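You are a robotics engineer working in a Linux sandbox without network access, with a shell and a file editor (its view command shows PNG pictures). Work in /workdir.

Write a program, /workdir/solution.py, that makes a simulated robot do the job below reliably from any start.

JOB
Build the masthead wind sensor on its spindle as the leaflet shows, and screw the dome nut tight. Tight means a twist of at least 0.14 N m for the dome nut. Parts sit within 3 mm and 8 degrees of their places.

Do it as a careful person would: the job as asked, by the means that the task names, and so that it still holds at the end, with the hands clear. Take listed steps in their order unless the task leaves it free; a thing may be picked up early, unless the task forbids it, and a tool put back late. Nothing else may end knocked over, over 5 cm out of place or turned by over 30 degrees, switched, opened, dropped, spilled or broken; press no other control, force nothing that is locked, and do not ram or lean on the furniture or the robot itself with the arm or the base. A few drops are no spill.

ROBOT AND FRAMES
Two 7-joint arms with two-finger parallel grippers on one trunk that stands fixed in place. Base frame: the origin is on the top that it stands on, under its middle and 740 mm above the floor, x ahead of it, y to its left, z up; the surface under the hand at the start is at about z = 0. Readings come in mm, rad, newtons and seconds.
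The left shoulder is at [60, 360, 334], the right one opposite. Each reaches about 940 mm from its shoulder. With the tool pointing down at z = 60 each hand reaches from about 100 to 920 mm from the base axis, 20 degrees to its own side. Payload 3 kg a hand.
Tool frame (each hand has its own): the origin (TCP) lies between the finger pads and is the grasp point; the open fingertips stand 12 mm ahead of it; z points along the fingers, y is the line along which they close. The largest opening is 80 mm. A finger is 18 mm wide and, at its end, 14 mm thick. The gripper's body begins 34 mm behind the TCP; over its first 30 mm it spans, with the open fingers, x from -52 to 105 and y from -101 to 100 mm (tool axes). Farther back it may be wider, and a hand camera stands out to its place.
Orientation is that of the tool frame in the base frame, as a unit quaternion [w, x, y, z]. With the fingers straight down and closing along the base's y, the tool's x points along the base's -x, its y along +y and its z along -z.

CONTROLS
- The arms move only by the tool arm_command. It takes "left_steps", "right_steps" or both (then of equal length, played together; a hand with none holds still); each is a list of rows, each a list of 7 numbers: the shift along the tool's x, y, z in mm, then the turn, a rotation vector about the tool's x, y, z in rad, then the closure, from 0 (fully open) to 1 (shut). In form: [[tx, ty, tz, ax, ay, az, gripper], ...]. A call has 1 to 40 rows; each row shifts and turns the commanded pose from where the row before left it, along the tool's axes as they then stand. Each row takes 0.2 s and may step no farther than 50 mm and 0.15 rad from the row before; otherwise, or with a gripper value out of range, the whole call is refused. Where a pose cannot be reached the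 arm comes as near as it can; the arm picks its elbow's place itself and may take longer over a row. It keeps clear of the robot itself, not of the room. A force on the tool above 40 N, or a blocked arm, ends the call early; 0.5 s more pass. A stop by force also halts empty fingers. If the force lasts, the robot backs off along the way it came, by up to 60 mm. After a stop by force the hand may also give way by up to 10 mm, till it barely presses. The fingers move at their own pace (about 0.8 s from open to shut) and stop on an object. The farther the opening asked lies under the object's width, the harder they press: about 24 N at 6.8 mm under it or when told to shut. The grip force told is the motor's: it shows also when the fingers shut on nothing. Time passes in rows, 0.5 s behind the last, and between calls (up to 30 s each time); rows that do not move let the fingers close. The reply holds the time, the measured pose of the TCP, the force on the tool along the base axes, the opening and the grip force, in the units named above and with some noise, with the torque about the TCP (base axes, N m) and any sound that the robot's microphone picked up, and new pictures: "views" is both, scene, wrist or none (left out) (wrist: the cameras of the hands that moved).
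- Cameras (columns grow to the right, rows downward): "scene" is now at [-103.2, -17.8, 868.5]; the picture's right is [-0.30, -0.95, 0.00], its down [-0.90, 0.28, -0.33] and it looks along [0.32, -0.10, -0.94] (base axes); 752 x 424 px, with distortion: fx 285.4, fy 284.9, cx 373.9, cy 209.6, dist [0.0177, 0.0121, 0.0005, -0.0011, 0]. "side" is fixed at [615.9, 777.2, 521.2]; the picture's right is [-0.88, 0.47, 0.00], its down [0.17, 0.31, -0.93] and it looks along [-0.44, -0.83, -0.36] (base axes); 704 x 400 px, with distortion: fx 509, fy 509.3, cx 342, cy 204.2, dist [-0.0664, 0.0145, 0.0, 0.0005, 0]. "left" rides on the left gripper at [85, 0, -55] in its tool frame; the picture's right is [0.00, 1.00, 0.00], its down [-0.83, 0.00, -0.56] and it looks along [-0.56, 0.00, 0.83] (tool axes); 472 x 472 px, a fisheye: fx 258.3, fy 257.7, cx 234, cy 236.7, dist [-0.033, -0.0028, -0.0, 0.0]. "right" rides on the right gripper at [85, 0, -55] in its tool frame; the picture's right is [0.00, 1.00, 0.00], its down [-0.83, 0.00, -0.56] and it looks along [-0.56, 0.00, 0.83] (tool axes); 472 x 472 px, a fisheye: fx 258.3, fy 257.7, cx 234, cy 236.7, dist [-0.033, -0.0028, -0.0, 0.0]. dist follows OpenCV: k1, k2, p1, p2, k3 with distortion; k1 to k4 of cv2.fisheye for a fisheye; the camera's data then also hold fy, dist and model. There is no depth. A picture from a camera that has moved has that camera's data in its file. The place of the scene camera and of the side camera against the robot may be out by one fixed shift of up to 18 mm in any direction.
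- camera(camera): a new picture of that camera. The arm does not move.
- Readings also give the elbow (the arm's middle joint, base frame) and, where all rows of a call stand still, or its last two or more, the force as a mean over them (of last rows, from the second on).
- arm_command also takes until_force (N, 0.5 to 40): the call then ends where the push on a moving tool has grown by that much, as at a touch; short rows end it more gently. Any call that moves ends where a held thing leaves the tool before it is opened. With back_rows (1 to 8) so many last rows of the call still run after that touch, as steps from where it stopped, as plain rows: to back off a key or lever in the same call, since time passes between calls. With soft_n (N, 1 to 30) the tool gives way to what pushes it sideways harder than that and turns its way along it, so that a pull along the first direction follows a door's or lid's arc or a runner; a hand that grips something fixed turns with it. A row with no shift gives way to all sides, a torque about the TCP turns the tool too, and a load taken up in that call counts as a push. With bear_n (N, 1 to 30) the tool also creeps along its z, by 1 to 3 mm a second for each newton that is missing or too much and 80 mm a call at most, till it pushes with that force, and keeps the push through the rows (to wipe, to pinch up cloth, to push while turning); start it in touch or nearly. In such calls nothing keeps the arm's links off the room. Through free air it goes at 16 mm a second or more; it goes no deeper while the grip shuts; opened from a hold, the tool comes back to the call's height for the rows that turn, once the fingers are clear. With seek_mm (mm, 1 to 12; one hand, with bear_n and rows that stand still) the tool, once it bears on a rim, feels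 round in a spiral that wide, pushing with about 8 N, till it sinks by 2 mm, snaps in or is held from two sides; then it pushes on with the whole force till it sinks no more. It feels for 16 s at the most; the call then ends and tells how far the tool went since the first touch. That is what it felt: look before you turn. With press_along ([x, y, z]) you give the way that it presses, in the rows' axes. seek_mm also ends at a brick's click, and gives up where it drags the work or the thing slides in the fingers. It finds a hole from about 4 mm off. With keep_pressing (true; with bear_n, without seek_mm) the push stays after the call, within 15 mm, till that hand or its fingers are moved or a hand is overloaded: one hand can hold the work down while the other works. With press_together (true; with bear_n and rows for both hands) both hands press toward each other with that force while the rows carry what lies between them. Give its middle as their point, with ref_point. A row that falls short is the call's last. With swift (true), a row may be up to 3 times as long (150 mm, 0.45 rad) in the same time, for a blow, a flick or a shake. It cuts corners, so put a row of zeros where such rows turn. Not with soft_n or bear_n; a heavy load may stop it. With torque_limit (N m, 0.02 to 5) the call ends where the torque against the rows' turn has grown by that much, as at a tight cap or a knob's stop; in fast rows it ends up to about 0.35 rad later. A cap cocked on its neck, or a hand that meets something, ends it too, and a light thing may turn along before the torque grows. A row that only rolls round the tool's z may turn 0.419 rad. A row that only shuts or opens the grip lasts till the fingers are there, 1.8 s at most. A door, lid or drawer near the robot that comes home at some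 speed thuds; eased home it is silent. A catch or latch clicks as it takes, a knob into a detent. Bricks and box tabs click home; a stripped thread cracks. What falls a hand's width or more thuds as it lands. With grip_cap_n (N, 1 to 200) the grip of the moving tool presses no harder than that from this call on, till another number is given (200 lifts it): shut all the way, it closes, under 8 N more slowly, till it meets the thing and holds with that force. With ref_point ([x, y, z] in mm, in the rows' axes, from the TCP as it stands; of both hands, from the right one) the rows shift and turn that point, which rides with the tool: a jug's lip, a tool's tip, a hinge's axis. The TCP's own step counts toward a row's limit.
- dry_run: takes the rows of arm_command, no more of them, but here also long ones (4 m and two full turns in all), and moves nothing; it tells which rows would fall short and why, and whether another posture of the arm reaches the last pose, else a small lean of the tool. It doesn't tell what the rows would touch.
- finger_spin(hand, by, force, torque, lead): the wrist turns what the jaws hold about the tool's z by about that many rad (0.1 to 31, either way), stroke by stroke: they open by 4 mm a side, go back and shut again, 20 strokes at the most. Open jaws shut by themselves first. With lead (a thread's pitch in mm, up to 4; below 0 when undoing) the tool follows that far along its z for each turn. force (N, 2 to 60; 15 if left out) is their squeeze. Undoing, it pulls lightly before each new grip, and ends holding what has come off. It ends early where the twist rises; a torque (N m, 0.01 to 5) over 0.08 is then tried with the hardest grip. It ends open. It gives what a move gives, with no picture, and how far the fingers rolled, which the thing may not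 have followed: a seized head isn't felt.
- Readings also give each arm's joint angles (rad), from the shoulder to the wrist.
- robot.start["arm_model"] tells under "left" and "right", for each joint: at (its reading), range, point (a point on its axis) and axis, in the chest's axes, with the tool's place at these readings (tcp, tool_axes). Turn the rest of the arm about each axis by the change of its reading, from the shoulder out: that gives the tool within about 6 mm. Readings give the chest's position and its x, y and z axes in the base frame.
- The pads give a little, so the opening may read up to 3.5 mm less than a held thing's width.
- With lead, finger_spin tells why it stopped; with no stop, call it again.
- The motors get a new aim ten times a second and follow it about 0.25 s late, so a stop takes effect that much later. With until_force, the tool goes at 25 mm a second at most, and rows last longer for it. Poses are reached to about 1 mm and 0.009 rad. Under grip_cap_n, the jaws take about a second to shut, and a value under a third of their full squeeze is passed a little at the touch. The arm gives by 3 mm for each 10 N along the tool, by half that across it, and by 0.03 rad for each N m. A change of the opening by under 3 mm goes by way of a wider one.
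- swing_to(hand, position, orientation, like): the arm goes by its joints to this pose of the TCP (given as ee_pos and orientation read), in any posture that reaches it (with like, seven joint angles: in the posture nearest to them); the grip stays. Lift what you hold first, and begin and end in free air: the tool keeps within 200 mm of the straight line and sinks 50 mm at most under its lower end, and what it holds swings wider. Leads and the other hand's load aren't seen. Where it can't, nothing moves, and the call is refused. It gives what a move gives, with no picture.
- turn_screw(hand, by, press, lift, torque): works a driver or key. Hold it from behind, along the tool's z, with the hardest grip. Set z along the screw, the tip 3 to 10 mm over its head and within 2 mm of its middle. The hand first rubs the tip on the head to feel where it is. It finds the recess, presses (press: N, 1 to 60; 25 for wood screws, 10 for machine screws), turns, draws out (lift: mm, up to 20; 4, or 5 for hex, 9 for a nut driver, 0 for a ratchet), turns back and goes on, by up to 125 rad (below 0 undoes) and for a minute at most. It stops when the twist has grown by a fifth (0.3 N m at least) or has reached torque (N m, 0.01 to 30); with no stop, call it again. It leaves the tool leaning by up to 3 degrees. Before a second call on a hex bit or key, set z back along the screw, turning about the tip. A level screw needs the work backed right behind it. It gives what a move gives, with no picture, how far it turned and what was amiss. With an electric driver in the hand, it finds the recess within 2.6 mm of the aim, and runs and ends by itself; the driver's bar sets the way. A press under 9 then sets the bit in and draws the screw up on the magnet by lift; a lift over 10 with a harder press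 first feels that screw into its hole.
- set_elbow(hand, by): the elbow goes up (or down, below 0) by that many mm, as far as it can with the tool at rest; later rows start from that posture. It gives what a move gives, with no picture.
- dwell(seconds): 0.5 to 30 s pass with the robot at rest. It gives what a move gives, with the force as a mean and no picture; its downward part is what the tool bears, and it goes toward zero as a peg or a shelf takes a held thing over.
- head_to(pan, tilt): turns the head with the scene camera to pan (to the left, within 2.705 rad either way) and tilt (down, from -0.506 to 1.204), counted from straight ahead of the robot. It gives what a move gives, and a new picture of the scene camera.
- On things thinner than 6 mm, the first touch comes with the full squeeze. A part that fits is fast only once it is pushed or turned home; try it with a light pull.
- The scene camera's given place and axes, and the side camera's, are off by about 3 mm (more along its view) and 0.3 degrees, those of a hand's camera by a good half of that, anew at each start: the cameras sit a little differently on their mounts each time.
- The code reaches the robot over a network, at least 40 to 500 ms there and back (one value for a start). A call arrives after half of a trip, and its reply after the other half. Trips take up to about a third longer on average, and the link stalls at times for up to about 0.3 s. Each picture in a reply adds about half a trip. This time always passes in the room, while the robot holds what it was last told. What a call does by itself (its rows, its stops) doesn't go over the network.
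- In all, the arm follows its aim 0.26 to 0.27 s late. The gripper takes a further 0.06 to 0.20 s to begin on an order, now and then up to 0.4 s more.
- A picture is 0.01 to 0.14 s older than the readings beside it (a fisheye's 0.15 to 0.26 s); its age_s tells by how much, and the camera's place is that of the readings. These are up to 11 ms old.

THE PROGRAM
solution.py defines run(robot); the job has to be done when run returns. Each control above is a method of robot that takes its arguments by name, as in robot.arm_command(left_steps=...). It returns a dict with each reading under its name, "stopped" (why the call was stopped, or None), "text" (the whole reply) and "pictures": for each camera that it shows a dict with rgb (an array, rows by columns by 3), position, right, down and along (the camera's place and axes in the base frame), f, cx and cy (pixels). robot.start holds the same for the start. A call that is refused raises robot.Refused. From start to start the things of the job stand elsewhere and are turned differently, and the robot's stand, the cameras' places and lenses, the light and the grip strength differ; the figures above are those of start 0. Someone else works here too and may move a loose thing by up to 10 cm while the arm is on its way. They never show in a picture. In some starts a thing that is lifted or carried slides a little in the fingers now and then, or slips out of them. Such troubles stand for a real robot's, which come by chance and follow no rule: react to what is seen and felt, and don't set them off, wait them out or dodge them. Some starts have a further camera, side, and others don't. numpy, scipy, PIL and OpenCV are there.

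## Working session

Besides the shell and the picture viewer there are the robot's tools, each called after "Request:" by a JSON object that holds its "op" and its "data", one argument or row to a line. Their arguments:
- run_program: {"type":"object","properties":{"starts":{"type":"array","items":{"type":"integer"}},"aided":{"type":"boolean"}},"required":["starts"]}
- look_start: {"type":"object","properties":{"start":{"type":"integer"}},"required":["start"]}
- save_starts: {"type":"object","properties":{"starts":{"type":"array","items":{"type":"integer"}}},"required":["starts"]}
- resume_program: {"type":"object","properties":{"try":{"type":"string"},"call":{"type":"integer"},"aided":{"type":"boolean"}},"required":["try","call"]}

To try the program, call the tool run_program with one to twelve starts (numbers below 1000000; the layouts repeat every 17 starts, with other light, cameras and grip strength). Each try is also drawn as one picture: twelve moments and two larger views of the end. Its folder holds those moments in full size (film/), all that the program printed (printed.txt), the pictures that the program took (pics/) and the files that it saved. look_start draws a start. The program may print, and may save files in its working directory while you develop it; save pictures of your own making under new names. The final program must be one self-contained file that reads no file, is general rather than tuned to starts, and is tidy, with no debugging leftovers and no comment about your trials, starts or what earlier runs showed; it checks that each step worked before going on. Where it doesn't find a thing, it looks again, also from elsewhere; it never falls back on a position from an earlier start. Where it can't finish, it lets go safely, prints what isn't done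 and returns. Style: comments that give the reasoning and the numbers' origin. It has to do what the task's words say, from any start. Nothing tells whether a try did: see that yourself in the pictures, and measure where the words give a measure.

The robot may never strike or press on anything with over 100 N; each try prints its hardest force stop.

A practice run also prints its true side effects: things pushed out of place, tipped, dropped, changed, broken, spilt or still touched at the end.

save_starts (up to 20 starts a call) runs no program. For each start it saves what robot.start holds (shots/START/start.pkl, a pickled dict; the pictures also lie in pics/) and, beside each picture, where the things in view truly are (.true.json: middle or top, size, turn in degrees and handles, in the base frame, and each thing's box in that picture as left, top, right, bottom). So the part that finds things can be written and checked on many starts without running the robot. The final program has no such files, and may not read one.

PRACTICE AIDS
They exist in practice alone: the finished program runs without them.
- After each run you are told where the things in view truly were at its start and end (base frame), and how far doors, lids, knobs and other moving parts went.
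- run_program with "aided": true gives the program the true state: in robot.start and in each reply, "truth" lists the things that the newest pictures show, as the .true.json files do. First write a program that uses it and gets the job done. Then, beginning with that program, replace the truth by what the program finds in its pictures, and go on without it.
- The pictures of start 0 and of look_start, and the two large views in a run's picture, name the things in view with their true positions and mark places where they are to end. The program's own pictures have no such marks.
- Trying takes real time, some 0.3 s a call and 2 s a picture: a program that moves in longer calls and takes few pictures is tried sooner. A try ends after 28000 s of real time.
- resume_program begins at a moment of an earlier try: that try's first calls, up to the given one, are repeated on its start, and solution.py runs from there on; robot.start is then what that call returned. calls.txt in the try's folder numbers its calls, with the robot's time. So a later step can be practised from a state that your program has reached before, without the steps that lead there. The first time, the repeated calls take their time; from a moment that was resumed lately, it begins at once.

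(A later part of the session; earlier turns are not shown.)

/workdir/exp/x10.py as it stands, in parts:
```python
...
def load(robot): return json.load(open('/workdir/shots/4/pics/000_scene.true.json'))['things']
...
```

```bash
cd /workdir && cat exp/common.py; cat exp/x9.py; ls exp dev runs
```

```text
def take(job, part, p):
    arm = p.arm
    job.reach(arm, p.q_take, shift(0, 0, HOVER) @ part.T @ p.grasp)
    job.grip(arm, 80)
    v, = job.pictures(arm)
    T, s = fit(part.shape, part.T, [v], (4, 4, 0.5, 2, 2, 6), COARSE + FINE, job.blockers(part))
    print('hover fit', diff(T, part.T), s); ims = [overlay(v, [(part.shape, T)])]
    job.set_part(part, T)
    job.grip(arm, p.width + 2 * PLAY)
    job.move(arm, T @ p.grasp, step=12); show(job, arm, 'down')
    job.grip(arm, 0); show(job, arm, 'shut')
    arm.held = inv(arm.T) @ T
    job.move(arm, shift(0, 0, HOVER) @ arm.aim, step=15); show(job, arm, 'up')
    v, = job.pictures(arm)
    T, s = fit(part.shape, arm.T @ arm.held, [v], (1.5, 1.5, 1.5, 3, 3, 3), COARSE + FINE)
    print('held fit', diff(T, arm.T @ arm.held), s); ims.append(overlay(v, [(part.shape, T)]))
    arm.held = inv(arm.T) @ T; arm.load = apply(arm.held, part.shape.cloud); job.room.forget(part.name)
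    return ims
def line_up(job, part, p, rise, gap, ims, point, target=None):
    arm = p.arm
    job.reach(arm, p.q_set, shift(0, 0, rise) @ p.goal @ p.grasp)
    path = job.stroke(arm, arm.q, [shift(0, 0, gap) @ p.goal @ p.grasp, p.goal @ p.grasp])
    keys = apply(shift(0, 0, gap) @ p.goal, part.shape.cloud); keys = keys[norm(keys - point, axis=1) < 25][::4]
    t0 = time.process_time(); print('observer', job.observe(arm, path, point, keys, p.goal[:3, 0] if target else None), time.process_time() - t0)
    for h in (rise, gap):
        job.move(arm, shift(0, 0, h) @ p.goal @ inv(arm.held), step=15); show(job, arm, 'hover')
        vs = job.pictures(arm, arm.other)
        T, s = fit(part.shape, arm.T @ arm.held, vs, (1.5, 1.5, 1.5, 3, 3, 3), COARSE + FINE, job.blockers(part))
        print('2view fit', diff(T, arm.T @ arm.held), s, 'single', [diff(fit(part.shape, T, [v], (1.5, 1.5, 1.5, 3, 3, 3), FINE, job.blockers(part))[0], T) for v in vs])
        arm.held = inv(arm.T) @ T
        items = [(part.shape, T), (BASE, job.base)]
        if target is not None:
            H, s = fit(target.shape, target.T, vs, (.3, .3, .5, .3, .3, 5), COARSE + FINE, [b for b in job.blockers(target) if b[1] is not part.T] + [(part.shape, T)])
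            print('target fit', diff(H, target.T), s); p.goal = H @ inv(target.T) @ p.goal; job.set_part(target, H); items[1] = (target.shape, H)
    keep('lineup_' + part.name.replace(' ', ''), vs=vs, T=T)
    ims += [overlay(v, items, point, 100) for v in vs]

def lower(job, p, hs, force=8):
    arm = p.arm; goal = p.goal @ inv(arm.held)
    for h in hs:
        r = job.move(arm, shift(0, 0, h) @ goal, step=4, until_force=force); show(job, arm, f'to {h}'); print('    ', diff(arm.T @ arm.held, p.goal))
        if r['stopped']: break
def release(job, part, p, rise, ims, back=None):
    arm = p.arm; T = arm.T @ arm.held
    job.grip(arm, p.width + 2 * PLAY); arm.load = None; job.set_part(part, T); show(job, arm, 'opened')
    job.move(arm, shift(0, 0, rise) @ arm.aim if back is None else arm.aim @ shift(0, 0, -back), step=15)
    vs = job.pictures(arm, arm.other)
    T2, s = fit(part.shape, T, vs, (1, 1, 2, 2, 2, 8), COARSE + FINE, job.blockers(part)); job.set_part(part, T2)
    print('released', diff(T2, p.goal), s, truth_of(job, part.kind)); ims += [overlay(v, [(part.shape, T2)]) for v in vs]
def socket(hub, k, n): return hub.T @ turn(EZ, 360 * k / n) @ shift(SOCKET_RADIUS, 0, HUB_DECK + 1.0)
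def resume(robot, path, cls=None):
    job = restore(cls or Handler, robot, '/workdir/runs/' + path)
    p = None
    if hasattr(job, 'p'):
        p = Plan.__new__(Plan); p.__dict__.update(job.p); p.arm = getattr(job, p.arm)
    return job, p
def push(job, p, steps, tag='push'):
    arm = p.arm
    for d in steps:
        r = job.move(arm, shift(0, 0, d) @ arm.aim); show(job, arm, f'{tag} {d}'); print('    ', diff(arm.T @ arm.held, p.goal), [l for l in r['text'].split('\n') if 'sound' in l or 'click' in l or 'hear' in l])
def peek(job, arm, point, az, el, d=(130, 160, 200), skip=('spindle',), roll=None):
    ok = job.vantage(arm, point, lambda a, e, dd, r: (abs(wrap(a - az)) + 2 * abs(e - el) + dd / 3) / 20, d, skip)
    return job.pictures(arm)[0]
def run(robot):
    job = Handler(Spy(robot)); truth = robot.start['truth']; out = open('log.txt', 'w'); t0 = time.process_time()
    import contextlib
    with contextlib.redirect_stdout(out):
        views = job.survey(); keep('survey', vs=views); print('calls', job.robot.n, 'cpu', round(time.process_time() - t0)); checkpoint(job, 'survey')
        for p in job.parts.values():
            if p.T is None: print(p.name, 'MISSING'); continue
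            d, r = err(p, truth)
            if d > 3 or r > 8 or not p.sure: print(f'{p.name}: d={d:.1f} r={r:.0f} sure={p.sure}', np.array(p.dbg))
        for p in job.parts.values():
            if p.T is not None and not p.sure:
                ok = job.inspect(p); d, r = err(p, truth); print(f'inspect {p.name}: {ok} d={d:.1f} r={r:.0f}', np.array(p.dbg)); keep('insp_' + p.name.replace(' ', ''), vs=job.dbgviews, T=p.T)
        checkpoint(job, 'insp')
    out.close()
dev:
S.py
__pycache__
aid.py
bundle.py
col.py
core.py
dims.py
e1.py
e2.py
e3.py
fake.py
h.py
kin.py
lib.py
plan.py
sv.py
t1.py
t2.py
vis.py

exp:
common.py
x1.py
x10.py
x2.py
x3.py
x4.py
x5.py
x6.py
x7.py
x8.py
x9.py

runs:
002_start2
003_start7
004_start5
005_start3
006_start3
007_start3
008_start3
009_start3
010_start3
011_start3
012_start3
013_start3
014_start3
015_start3
016_start3
017_start3
018_start17
018_start18
018_start19
018_start20
018_start21
018_start22
018_start23
018_start24
018_start25
018_start26
018_start27
018_start28
019_start29
019_start30
019_start31
019_start32
019_start33
020_start34
020_start36
020_start38
020_start39
020_start41
020_start48
020_start49
021_start38
```

```bash
cd /workdir && cat exp/x7.py exp/x8.py; cat runs/016_start3/printed.txt | cut -c1-420; cat runs/017_start3/printed.txt | cut -c1-420
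```

```text
def run(robot):
    job, p = resume(robot, '015_start3/ck_nut_on.pkl'); arm = p.arm; part = job.parts['dome nut']; ims = []
    for k in range(6):
        r = job.note(job.robot.finger_spin(hand=arm.name, by=12.6, force=15, torque=0.2, lead=1.25), arm); show(job, arm, 'spin')
        print([l for l in r['text'].split('\n') if not l.startswith(('left', 'right', 'chest', 'clock'))], [k for k in r if not k.startswith(('left', 'right', 'chest', 'clock'))], heading(arm.T[:3, 0]))
        vs = job.pictures(arm.other); print('   ', [truth_of(job, n) for n in ('dome nut', 'cup hub', 'vane hub')]); ims += [overlay(vs[0], [], apply(job.base, (0, 0, 140)), 120)]
        if r['stopped'] or 'tight' in r['text']: break
    sheet('a.png', ims); checkpoint(job, 'nut')
def run(robot):
    job, p = resume(robot, '016_start3/ck_nut.pkl'); arm = p.arm
    T = shift(*job.base[:2, 3], 155) @ turn(EZ, heading(arm.T[:3, 0])) @ DOWN; arm.closure = 1 - 54 / 80
    job.move(arm, T); job.grip(arm, 0); show(job, arm, 'gripped')
    def tq():
        r = job.note(job.robot.dwell(seconds=1.5)); return r[arm.name + '_torque'][2], round(heading(arm.T[:3, 0]), 1)
    print(tq(), tq())
    for k in range(16):
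        job.move(arm, arm.aim @ turn(EZ, 2)); t = tq(); print(k, t, round(heading(arm.aim[:3, 0]), 1))
        if abs(t[0]) > 0.3: break
    job.grip(arm, 46); job.pictures(arm.other); print([truth_of(job, n) for n in ('dome nut', 'cup hub', 'vane hub')])
    job.move(arm, shift(0, 0, 45) @ arm.aim); job.park(arm.other)
    # do the hubs still turn?
    axis = job.base[:3, 3]; T0 = about(axis, turn(EZ, 17)) @ shift(axis[0] + 122, axis[1], 112) @ turn(EZ, 180) @ DOWN
    job.room.forget('tail fin'); job.room.put('fin', apply(job.base @ shift(0, 0, 82) @ turn(EZ, 17) @ shift(13.7, 0, 0), SHAPES['tail fin'].cloud), 2)
    job.park(arm); arm = job.right
    print(job.go_to_best(arm, np.array([shift(0, 0, 70) @ T0]), np.zeros(1)))
    job.grip(arm, 30); job.move(arm, T0, until_force=5); job.grip(arm, 6)
    for a in (10, 20, 30):
        job.move(arm, about(axis, turn(EZ, a)) @ T0, until_force=4); show(job, arm, 'fin')
    job.grip(arm, 30); job.move(arm, shift(0, 0, 70) @ arm.aim); v, = job.pictures(arm); print([truth_of(job, n) for n in ('dome nut', 'cup hub', 'vane hub')])
[452] spin right t 718.6 [320.2  79.8 158.2] F [-0.6  0.3 -0.7] Tq [-0.04, 0.03, 0.0] open 54.4 0.0 
['stops so far: 3, the hardest at 46 N', 'fingers rolled: 12.601', 'strokes: 6'] ['stopped', 'text', 'stops so far', 'fingers rolled', 'strokes', 'truth', 'pictures'] -32.52090225865
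    [[{'centre': [320.0, 80.0, 152.0], 'yaw': -1.0, 'tilt': 0}], [{'centre': [320.0, 80.0, 122.0], 'yaw': 67.0, 'tilt': 1}], [{'centre': [320.0, 80.0, 77.0], 'yaw': 15.0, 'tilt': 0}]]
[455] spin right t 773.3 [320.1  80.3 153.7] F [-0.5 -0.7 -0.2] Tq [0.0, -0.01, 0.01] open 54.4 0.1 
['stops so far: 3, the hardest at 46 N', 'fingers rolled: 12.601', 'strokes: 6'] ['stopped', 'text', 'stops so far', 'fingers rolled', 'strokes', 'truth', 'pictures'] -34.9155741844587
    [[{'centre': [320.0, 80.0, 150.0], 'yaw': -2.0, 'tilt': 0}], [{'centre': [320.0, 80.0, 122.0], 'yaw': 67.0, 'tilt': 1}], [{'centre': [320.0, 80.0, 77.0], 'yaw': 15.0, 'tilt': 0}]]
   [458] finger_spin stopped: the twist at the wrist rose to the torque asked for
[458] spin right t 826.5 [320.4  80.1 149.8] F [-0.3 -0.4  0.1] Tq [-0.01, -0.01, 0.0] open 54.9 0.0 the twist at the wrist rose to the torque asked for
['stops so far: 3, the hardest at 46 N', 'fingers rolled: 11.711', 'strokes: 6', 'stopped: the twist at the wrist rose to the torque asked for'] ['stopped', 'text', 'stops so far', 'fingers rolled', 'strokes', 'truth', 'pictures'] -157.62210889342526
    [[{'centre': [320.0, 80.0, 147.0], 'yaw': 7.0, 'tilt': 0}], [{'centre': [320.0, 80.0, 122.0], 'yaw': 131.0, 'tilt': 0}], [{'centre': [320.0, 80.0, 77.0], 'yaw': 17.0, 'tilt': 0}]]
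== checkpoint nut at call 460 clock 827.7
[462] gripped right t 842.5 [319.9  80.2 154.8] F [-0.9 -1.4  0.7] Tq [-0.05, 0.0, -0.01] open 34.6 20.9 
(-0.01, np.float64(143.6)) (0.01, np.float64(143.6))
0 (0.12, np.float64(141.9)) 20.4
1 (0.14, np.float64(139.9)) 18.4
2 (0.11, np.float64(137.7)) 16.4
3 (0.14, np.float64(136.0)) 14.4
4 (0.1, np.float64(134.1)) 12.4
5 (0.25, np.float64(132.2)) 10.4
6 (0.23, np.float64(130.1)) 8.4
7 (0.31, np.float64(128.2)) 6.4
[[{'centre': [320.0, 80.0, 147.0], 'yaw': 0.0, 'tilt': 0}], [{'centre': [320.0, 80.0, 122.0], 'yaw': 74.0, 'tilt': 0}], [{'centre': [320.0, 80.0, 77.0], 'yaw': -1.0, 'tilt': 0}]]
0
[494] fin right t 896.6 [428.8 135.8 112.5] F [ 0.4 -0.2 -0.5] Tq [0.0, 0.0, 0.02] open 6.0 0.1 
[495] fin right t 898.1 [417.4 153.7 112.5] F [ 0.6 -0.2  0.1] Tq [0.0, -0.01, -0.01] open 6.0 0.0 
[496] fin right t 899.6 [403.5 169.4 112.6] F [ 0.4  0.5 -0.1] Tq [0.02, 0.0, 0.0] open 6.0 0.1 
[[{'centre': [320.0, 80.0, 147.0], 'yaw': 0.0, 'tilt': 0}], [{'centre': [320.0, 80.0, 122.0], 'yaw': 74.0, 'tilt': 0}], [{'centre': [320.0, 80.0, 77.0], 'yaw': -1.0, 'tilt': 0}]]
```

```bash
cd /workdir && cat exp/x2.py exp/x3.py | head -60; cat runs/009_start3/printed.txt | cut -c1-260 | tail -40; cat exp/x10.py; python3 -c "
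import pickle
s=pickle.load(open('shots/0/start.pkl','rb')); print(s['arm_model']['left']['range'])"
```

```text
def run(robot):
    job = Handler(Spy(robot)); truth_survey(job, robot.start['truth']); t0 = time.time()
    job.calibrate()
    print('base', job.base[:3, 3], [(a.seat[:3], deg(a.seat[3:])) for a in job.arms], time.time() - t0)
    checkpoint(job, 'cal')
    part = hub = job.parts['vane hub']; seat = job.base @ shift(0, 0, HOUSING_TOP)
    gap = SPINDLE_TOP - HOUSING_TOP + 4; rise = gap + 30
    p = job.plan(part, [(seat @ turn(EZ, a), 0) for a in (90, -90)], rise, ('base',))
    ims = take(job, part, p); arm = p.arm
    line_up(job, part, p, rise, gap, ims, apply(job.base, (0, 0, SPINDLE_TOP + 5)))
    lower(job, p, (gap - 10, 3, -3))
    release(job, part, p, 50, ims); sheet('a.png', ims)
    checkpoint(job, 'hub')
    part = job.parts['nose weight']; gap = PEG_LENGTH + 4; rise = 70
    p = job.plan(part, [(min((socket(hub, k, 2) for k in (0, 1)), key=lambda T: T[1, 0]), 0)], rise, ('vane hub',))
    ims = take(job, part, p); arm = p.arm
    line_up(job, part, p, rise, gap, ims, apply(p.goal, (0, 0, 4)), hub)
    job.p = dict(p.__dict__, arm=arm.name); checkpoint(job, 'nose_hover')
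    lower(job, p, (15, 13, 11, 9, 7, 5, 3, 1, -1, -3), 6)
    vs = job.pictures(arm, arm.other); ims += [overlay(v, [(part.shape, arm.T @ arm.held), (hub.shape, hub.T)]) for v in vs]
    sheet('b.png', ims); checkpoint(job, 'nose_down')
def run(robot):
    job, p = resume(robot, '008_start3/ck_nose_down.pkl'); arm = p.arm; hub = job.parts['vane hub']; part = job.parts['nose weight']
    print(list(robot.start.keys()))
    push(job, p, [-1] * 7 + [1] * 7 + [1, 1, 1, 1, -1, -1, -1, -1])
    ims = []
    release(job, part, p, 50, ims); sheet('a.png', ims)
    checkpoint(job, 'nose')
     d=[-0.23 -0.78 -0.26] r=[0.3 0.2 0.1] []
[110] push -1 left t 196.0 [319.   51.6  94.7] F [-2.5 -0.7 11. ] Tq [0.1, 0.06, 0.06] open 7.6 20.7 
     d=[-0.01 -1.   -0.18] r=[0.2 0.1 0.1] []
[111] push -1 left t 196.8 [319.   51.6  94.7] F [-2.1  0.1 15. ] Tq [0.12, 0.12, 0.03] open 7.6 20.5 
     d=[-0.01 -1.   -0.18] r=[0.2 0.1 0.1] []
[112] push -1 left t 197.7 [319.1  51.5  94.7] F [-3.8 -0.2 18.9] Tq [0.16, 0.12, 0.09] open 7.6 20.9 
     d=[ 0.05 -1.1  -0.18] r=[0.2 0.3 0.1] []
[113] push 1 left t 198.5 [319.1  51.5  94.7] F [-3.7  0.  18.8] Tq [0.13, 0.15, 0.09] open 7.6 21.2 
     d=[ 0.05 -1.1  -0.18] r=[0.2 0.3 0.1] []
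[114] push 1 left t 199.4 [319.1  51.6  94.7] F [-3.3  0.  15.4] Tq [0.11, 0.13, 0.07] open 7.6 21.1 
     d=[ 0.09 -1.   -0.18] r=[0.2 0.1 0.1] []
[115] push 1 left t 200.2 [319.   51.6  94.7] F [-1.3 -1.3 12.1] Tq [0.09, 0.11, 0.06] open 7.6 20.8 
     d=[-0.03 -1.01 -0.2 ] r=[0.1 0.2 0.1] []
[116] push 1 left t 201.1 [319.   51.7  94.7] F [-1.3 -1.6  7.4] Tq [0.03, 0.06, -0.01] open 7.6 21.8 
     d=[-0.03 -0.91 -0.2 ] r=[0.1 0.2 0.1] []
[117] push 1 left t 201.9 [318.8  51.9  94.7] F [ 0.  -1.8  4. ] Tq [0.01, 0.03, 0.02] open 7.3 20.9 
     d=[-0.23 -0.71 -0.2 ] r=[0.1 0.2 0.1] []
[118] push 1 left t 202.8 [318.7  51.9  94.7] F [-1.5 -0.8  0.4] Tq [-0.01, 0.02, 0.02] open 7.4 21.0 
     d=[-0.31 -0.71 -0.2 ] r=[0.1 0.2 0. ] []
[119] push 1 left t 203.6 [318.7  52.   95.4] F [0. 0. 0.] Tq [-0.01, -0.01, -0.06] open 7.4 21.0 
     d=[-0.28 -0.62  0.5 ] r=[0.1 0.  0. ] []
[120] push 1 left t 204.5 [318.7  52.1  96.8] F [ 0.3  1.5 -0.1] Tq [-0.01, 0.02, 0.03] open 7.4 21.2 
     d=[-0.3  -0.51  1.9 ] r=[0.1 0.  0.1] []
[121] push 1 left t 205.3 [318.6  52.1  97.8] F [-0.9  0.7 -0.1] Tq [0.0, -0.04, 0.03] open 7.4 21.1 
     d=[-0.38 -0.52  2.9 ] r=[0.1 0.  0. ] []
[122] push 1 left t 206.2 [318.6  52.   98.7] F [ 0.4  0.2 -0.5] Tq [0.0, -0.01, -0.03] open 7.4 21.3 
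     d=[-0.38 -0.62  3.8 ] r=[0.1 0.  0. ] []
[123] push 1 left t 207.0 [318.5  52.1  99.6] F [ 0.4 -1.  -1.4] Tq [-0.03, 0.0, 0.03] open 7.4 20.8 
     d=[-0.48 -0.52  4.7 ] r=[0.1 0.  0. ] []
[124] push -1 left t 207.9 [318.9  52.2  98.4] F [-0.7  0.1  0. ] Tq [0.01, 0.02, 0.01] open 7.4 20.6 
     d=[-0.1  -0.41  3.5 ] r=[0.1 0.  0.1] []
[125] push -1 left t 208.7 [318.6  52.2  97.3] F [0.1 0.6 0.4] Tq [0.01, 0.02, 0.01] open 7.4 20.7 
     d=[-0.38 -0.42  2.4 ] r=[0.1 0.  0. ] []
[126] push -1 left t 209.6 [318.6  52.2  97.3] F [-0.1 -1.1 -0.2] Tq [0.03, 0.01, 0.02] open 7.4 20.8 
     d=[-0.38 -0.42  2.4 ] r=[0.1 0.  0. ] []
[127] push -1 left t 210.4 [318.4  52.1  96.5] F [ 0.  -0.4  0. ] Tq [0.01, 0.0, 0.02] open 7.4 20.9 
     d=[-0.58 -0.52  1.6 ] r=[0.1 0.  0. ] []
[128] opened left t 211.5 [318.4  52.1  96.5] F [-0.3 -0.2 -0.5] Tq [0.01, 0.01, 0.03] open 22.7 0.1 
released d=[-0.99 -0.59 -1.04] r=[1.5 0.2 2.4] 0.6352994173325385 [{'centre': [320.0, 43.0, 79.0], 'yaw': -91.0, 'tilt': 5}]
== checkpoint nose at call 132 clock 214.1
def run(robot):
    job, p = resume(robot, '020_start38/ck_survey.pkl')
    old = job.swing
    def swing(arm, q, T):
        q0 = arm.q.copy(); Q = np.linspace(q0, q, 9)
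        try: old(arm, q, T)
        except Setback as e:
            print(arm.name, q0, q, '\n', arm.fk(Q)[:, :3, 3].round().tolist(), job.gap(arm, Q), arm.slack(Q))
            for f in (0.25, 0.5, 0.75, 1):
                qq = q0 + f * (q - q0)
                try: old(arm, qq, arm.fk(qq)[0]); print(f, 'ok', arm.q - qq)
                except Setback as e: print(f, e)
    job.swing = swing
    for p in job.parts.values():
        if p.T is not None and not p.sure:
            ok = job.inspect(p); d, r = err(p, load(robot)); print(f'inspect {p.name}: {ok} d={d:.1f} r={r:.0f}', np.array(p.dbg)); keep('insp_' + p.name.replace(' ', ''), vs=job.dbgviews, T=p.T)
            sheet(p.name[:3] + '.png', [overlay(v, [(p.shape, p.T)]) for v in job.dbgviews])
def load(robot): return json.load(open('/workdir/shots/4/pics/000_scene.true.json'))['things']
import json
[[-2.86234, 2.86234], [-1.72788, 1.72788], [-2.86234, 2.86234], [0.10472, 3.03687], [-2.86234, 2.86234], [-0.57596, 3.12414], [-3.64774, 2.07694]]
```

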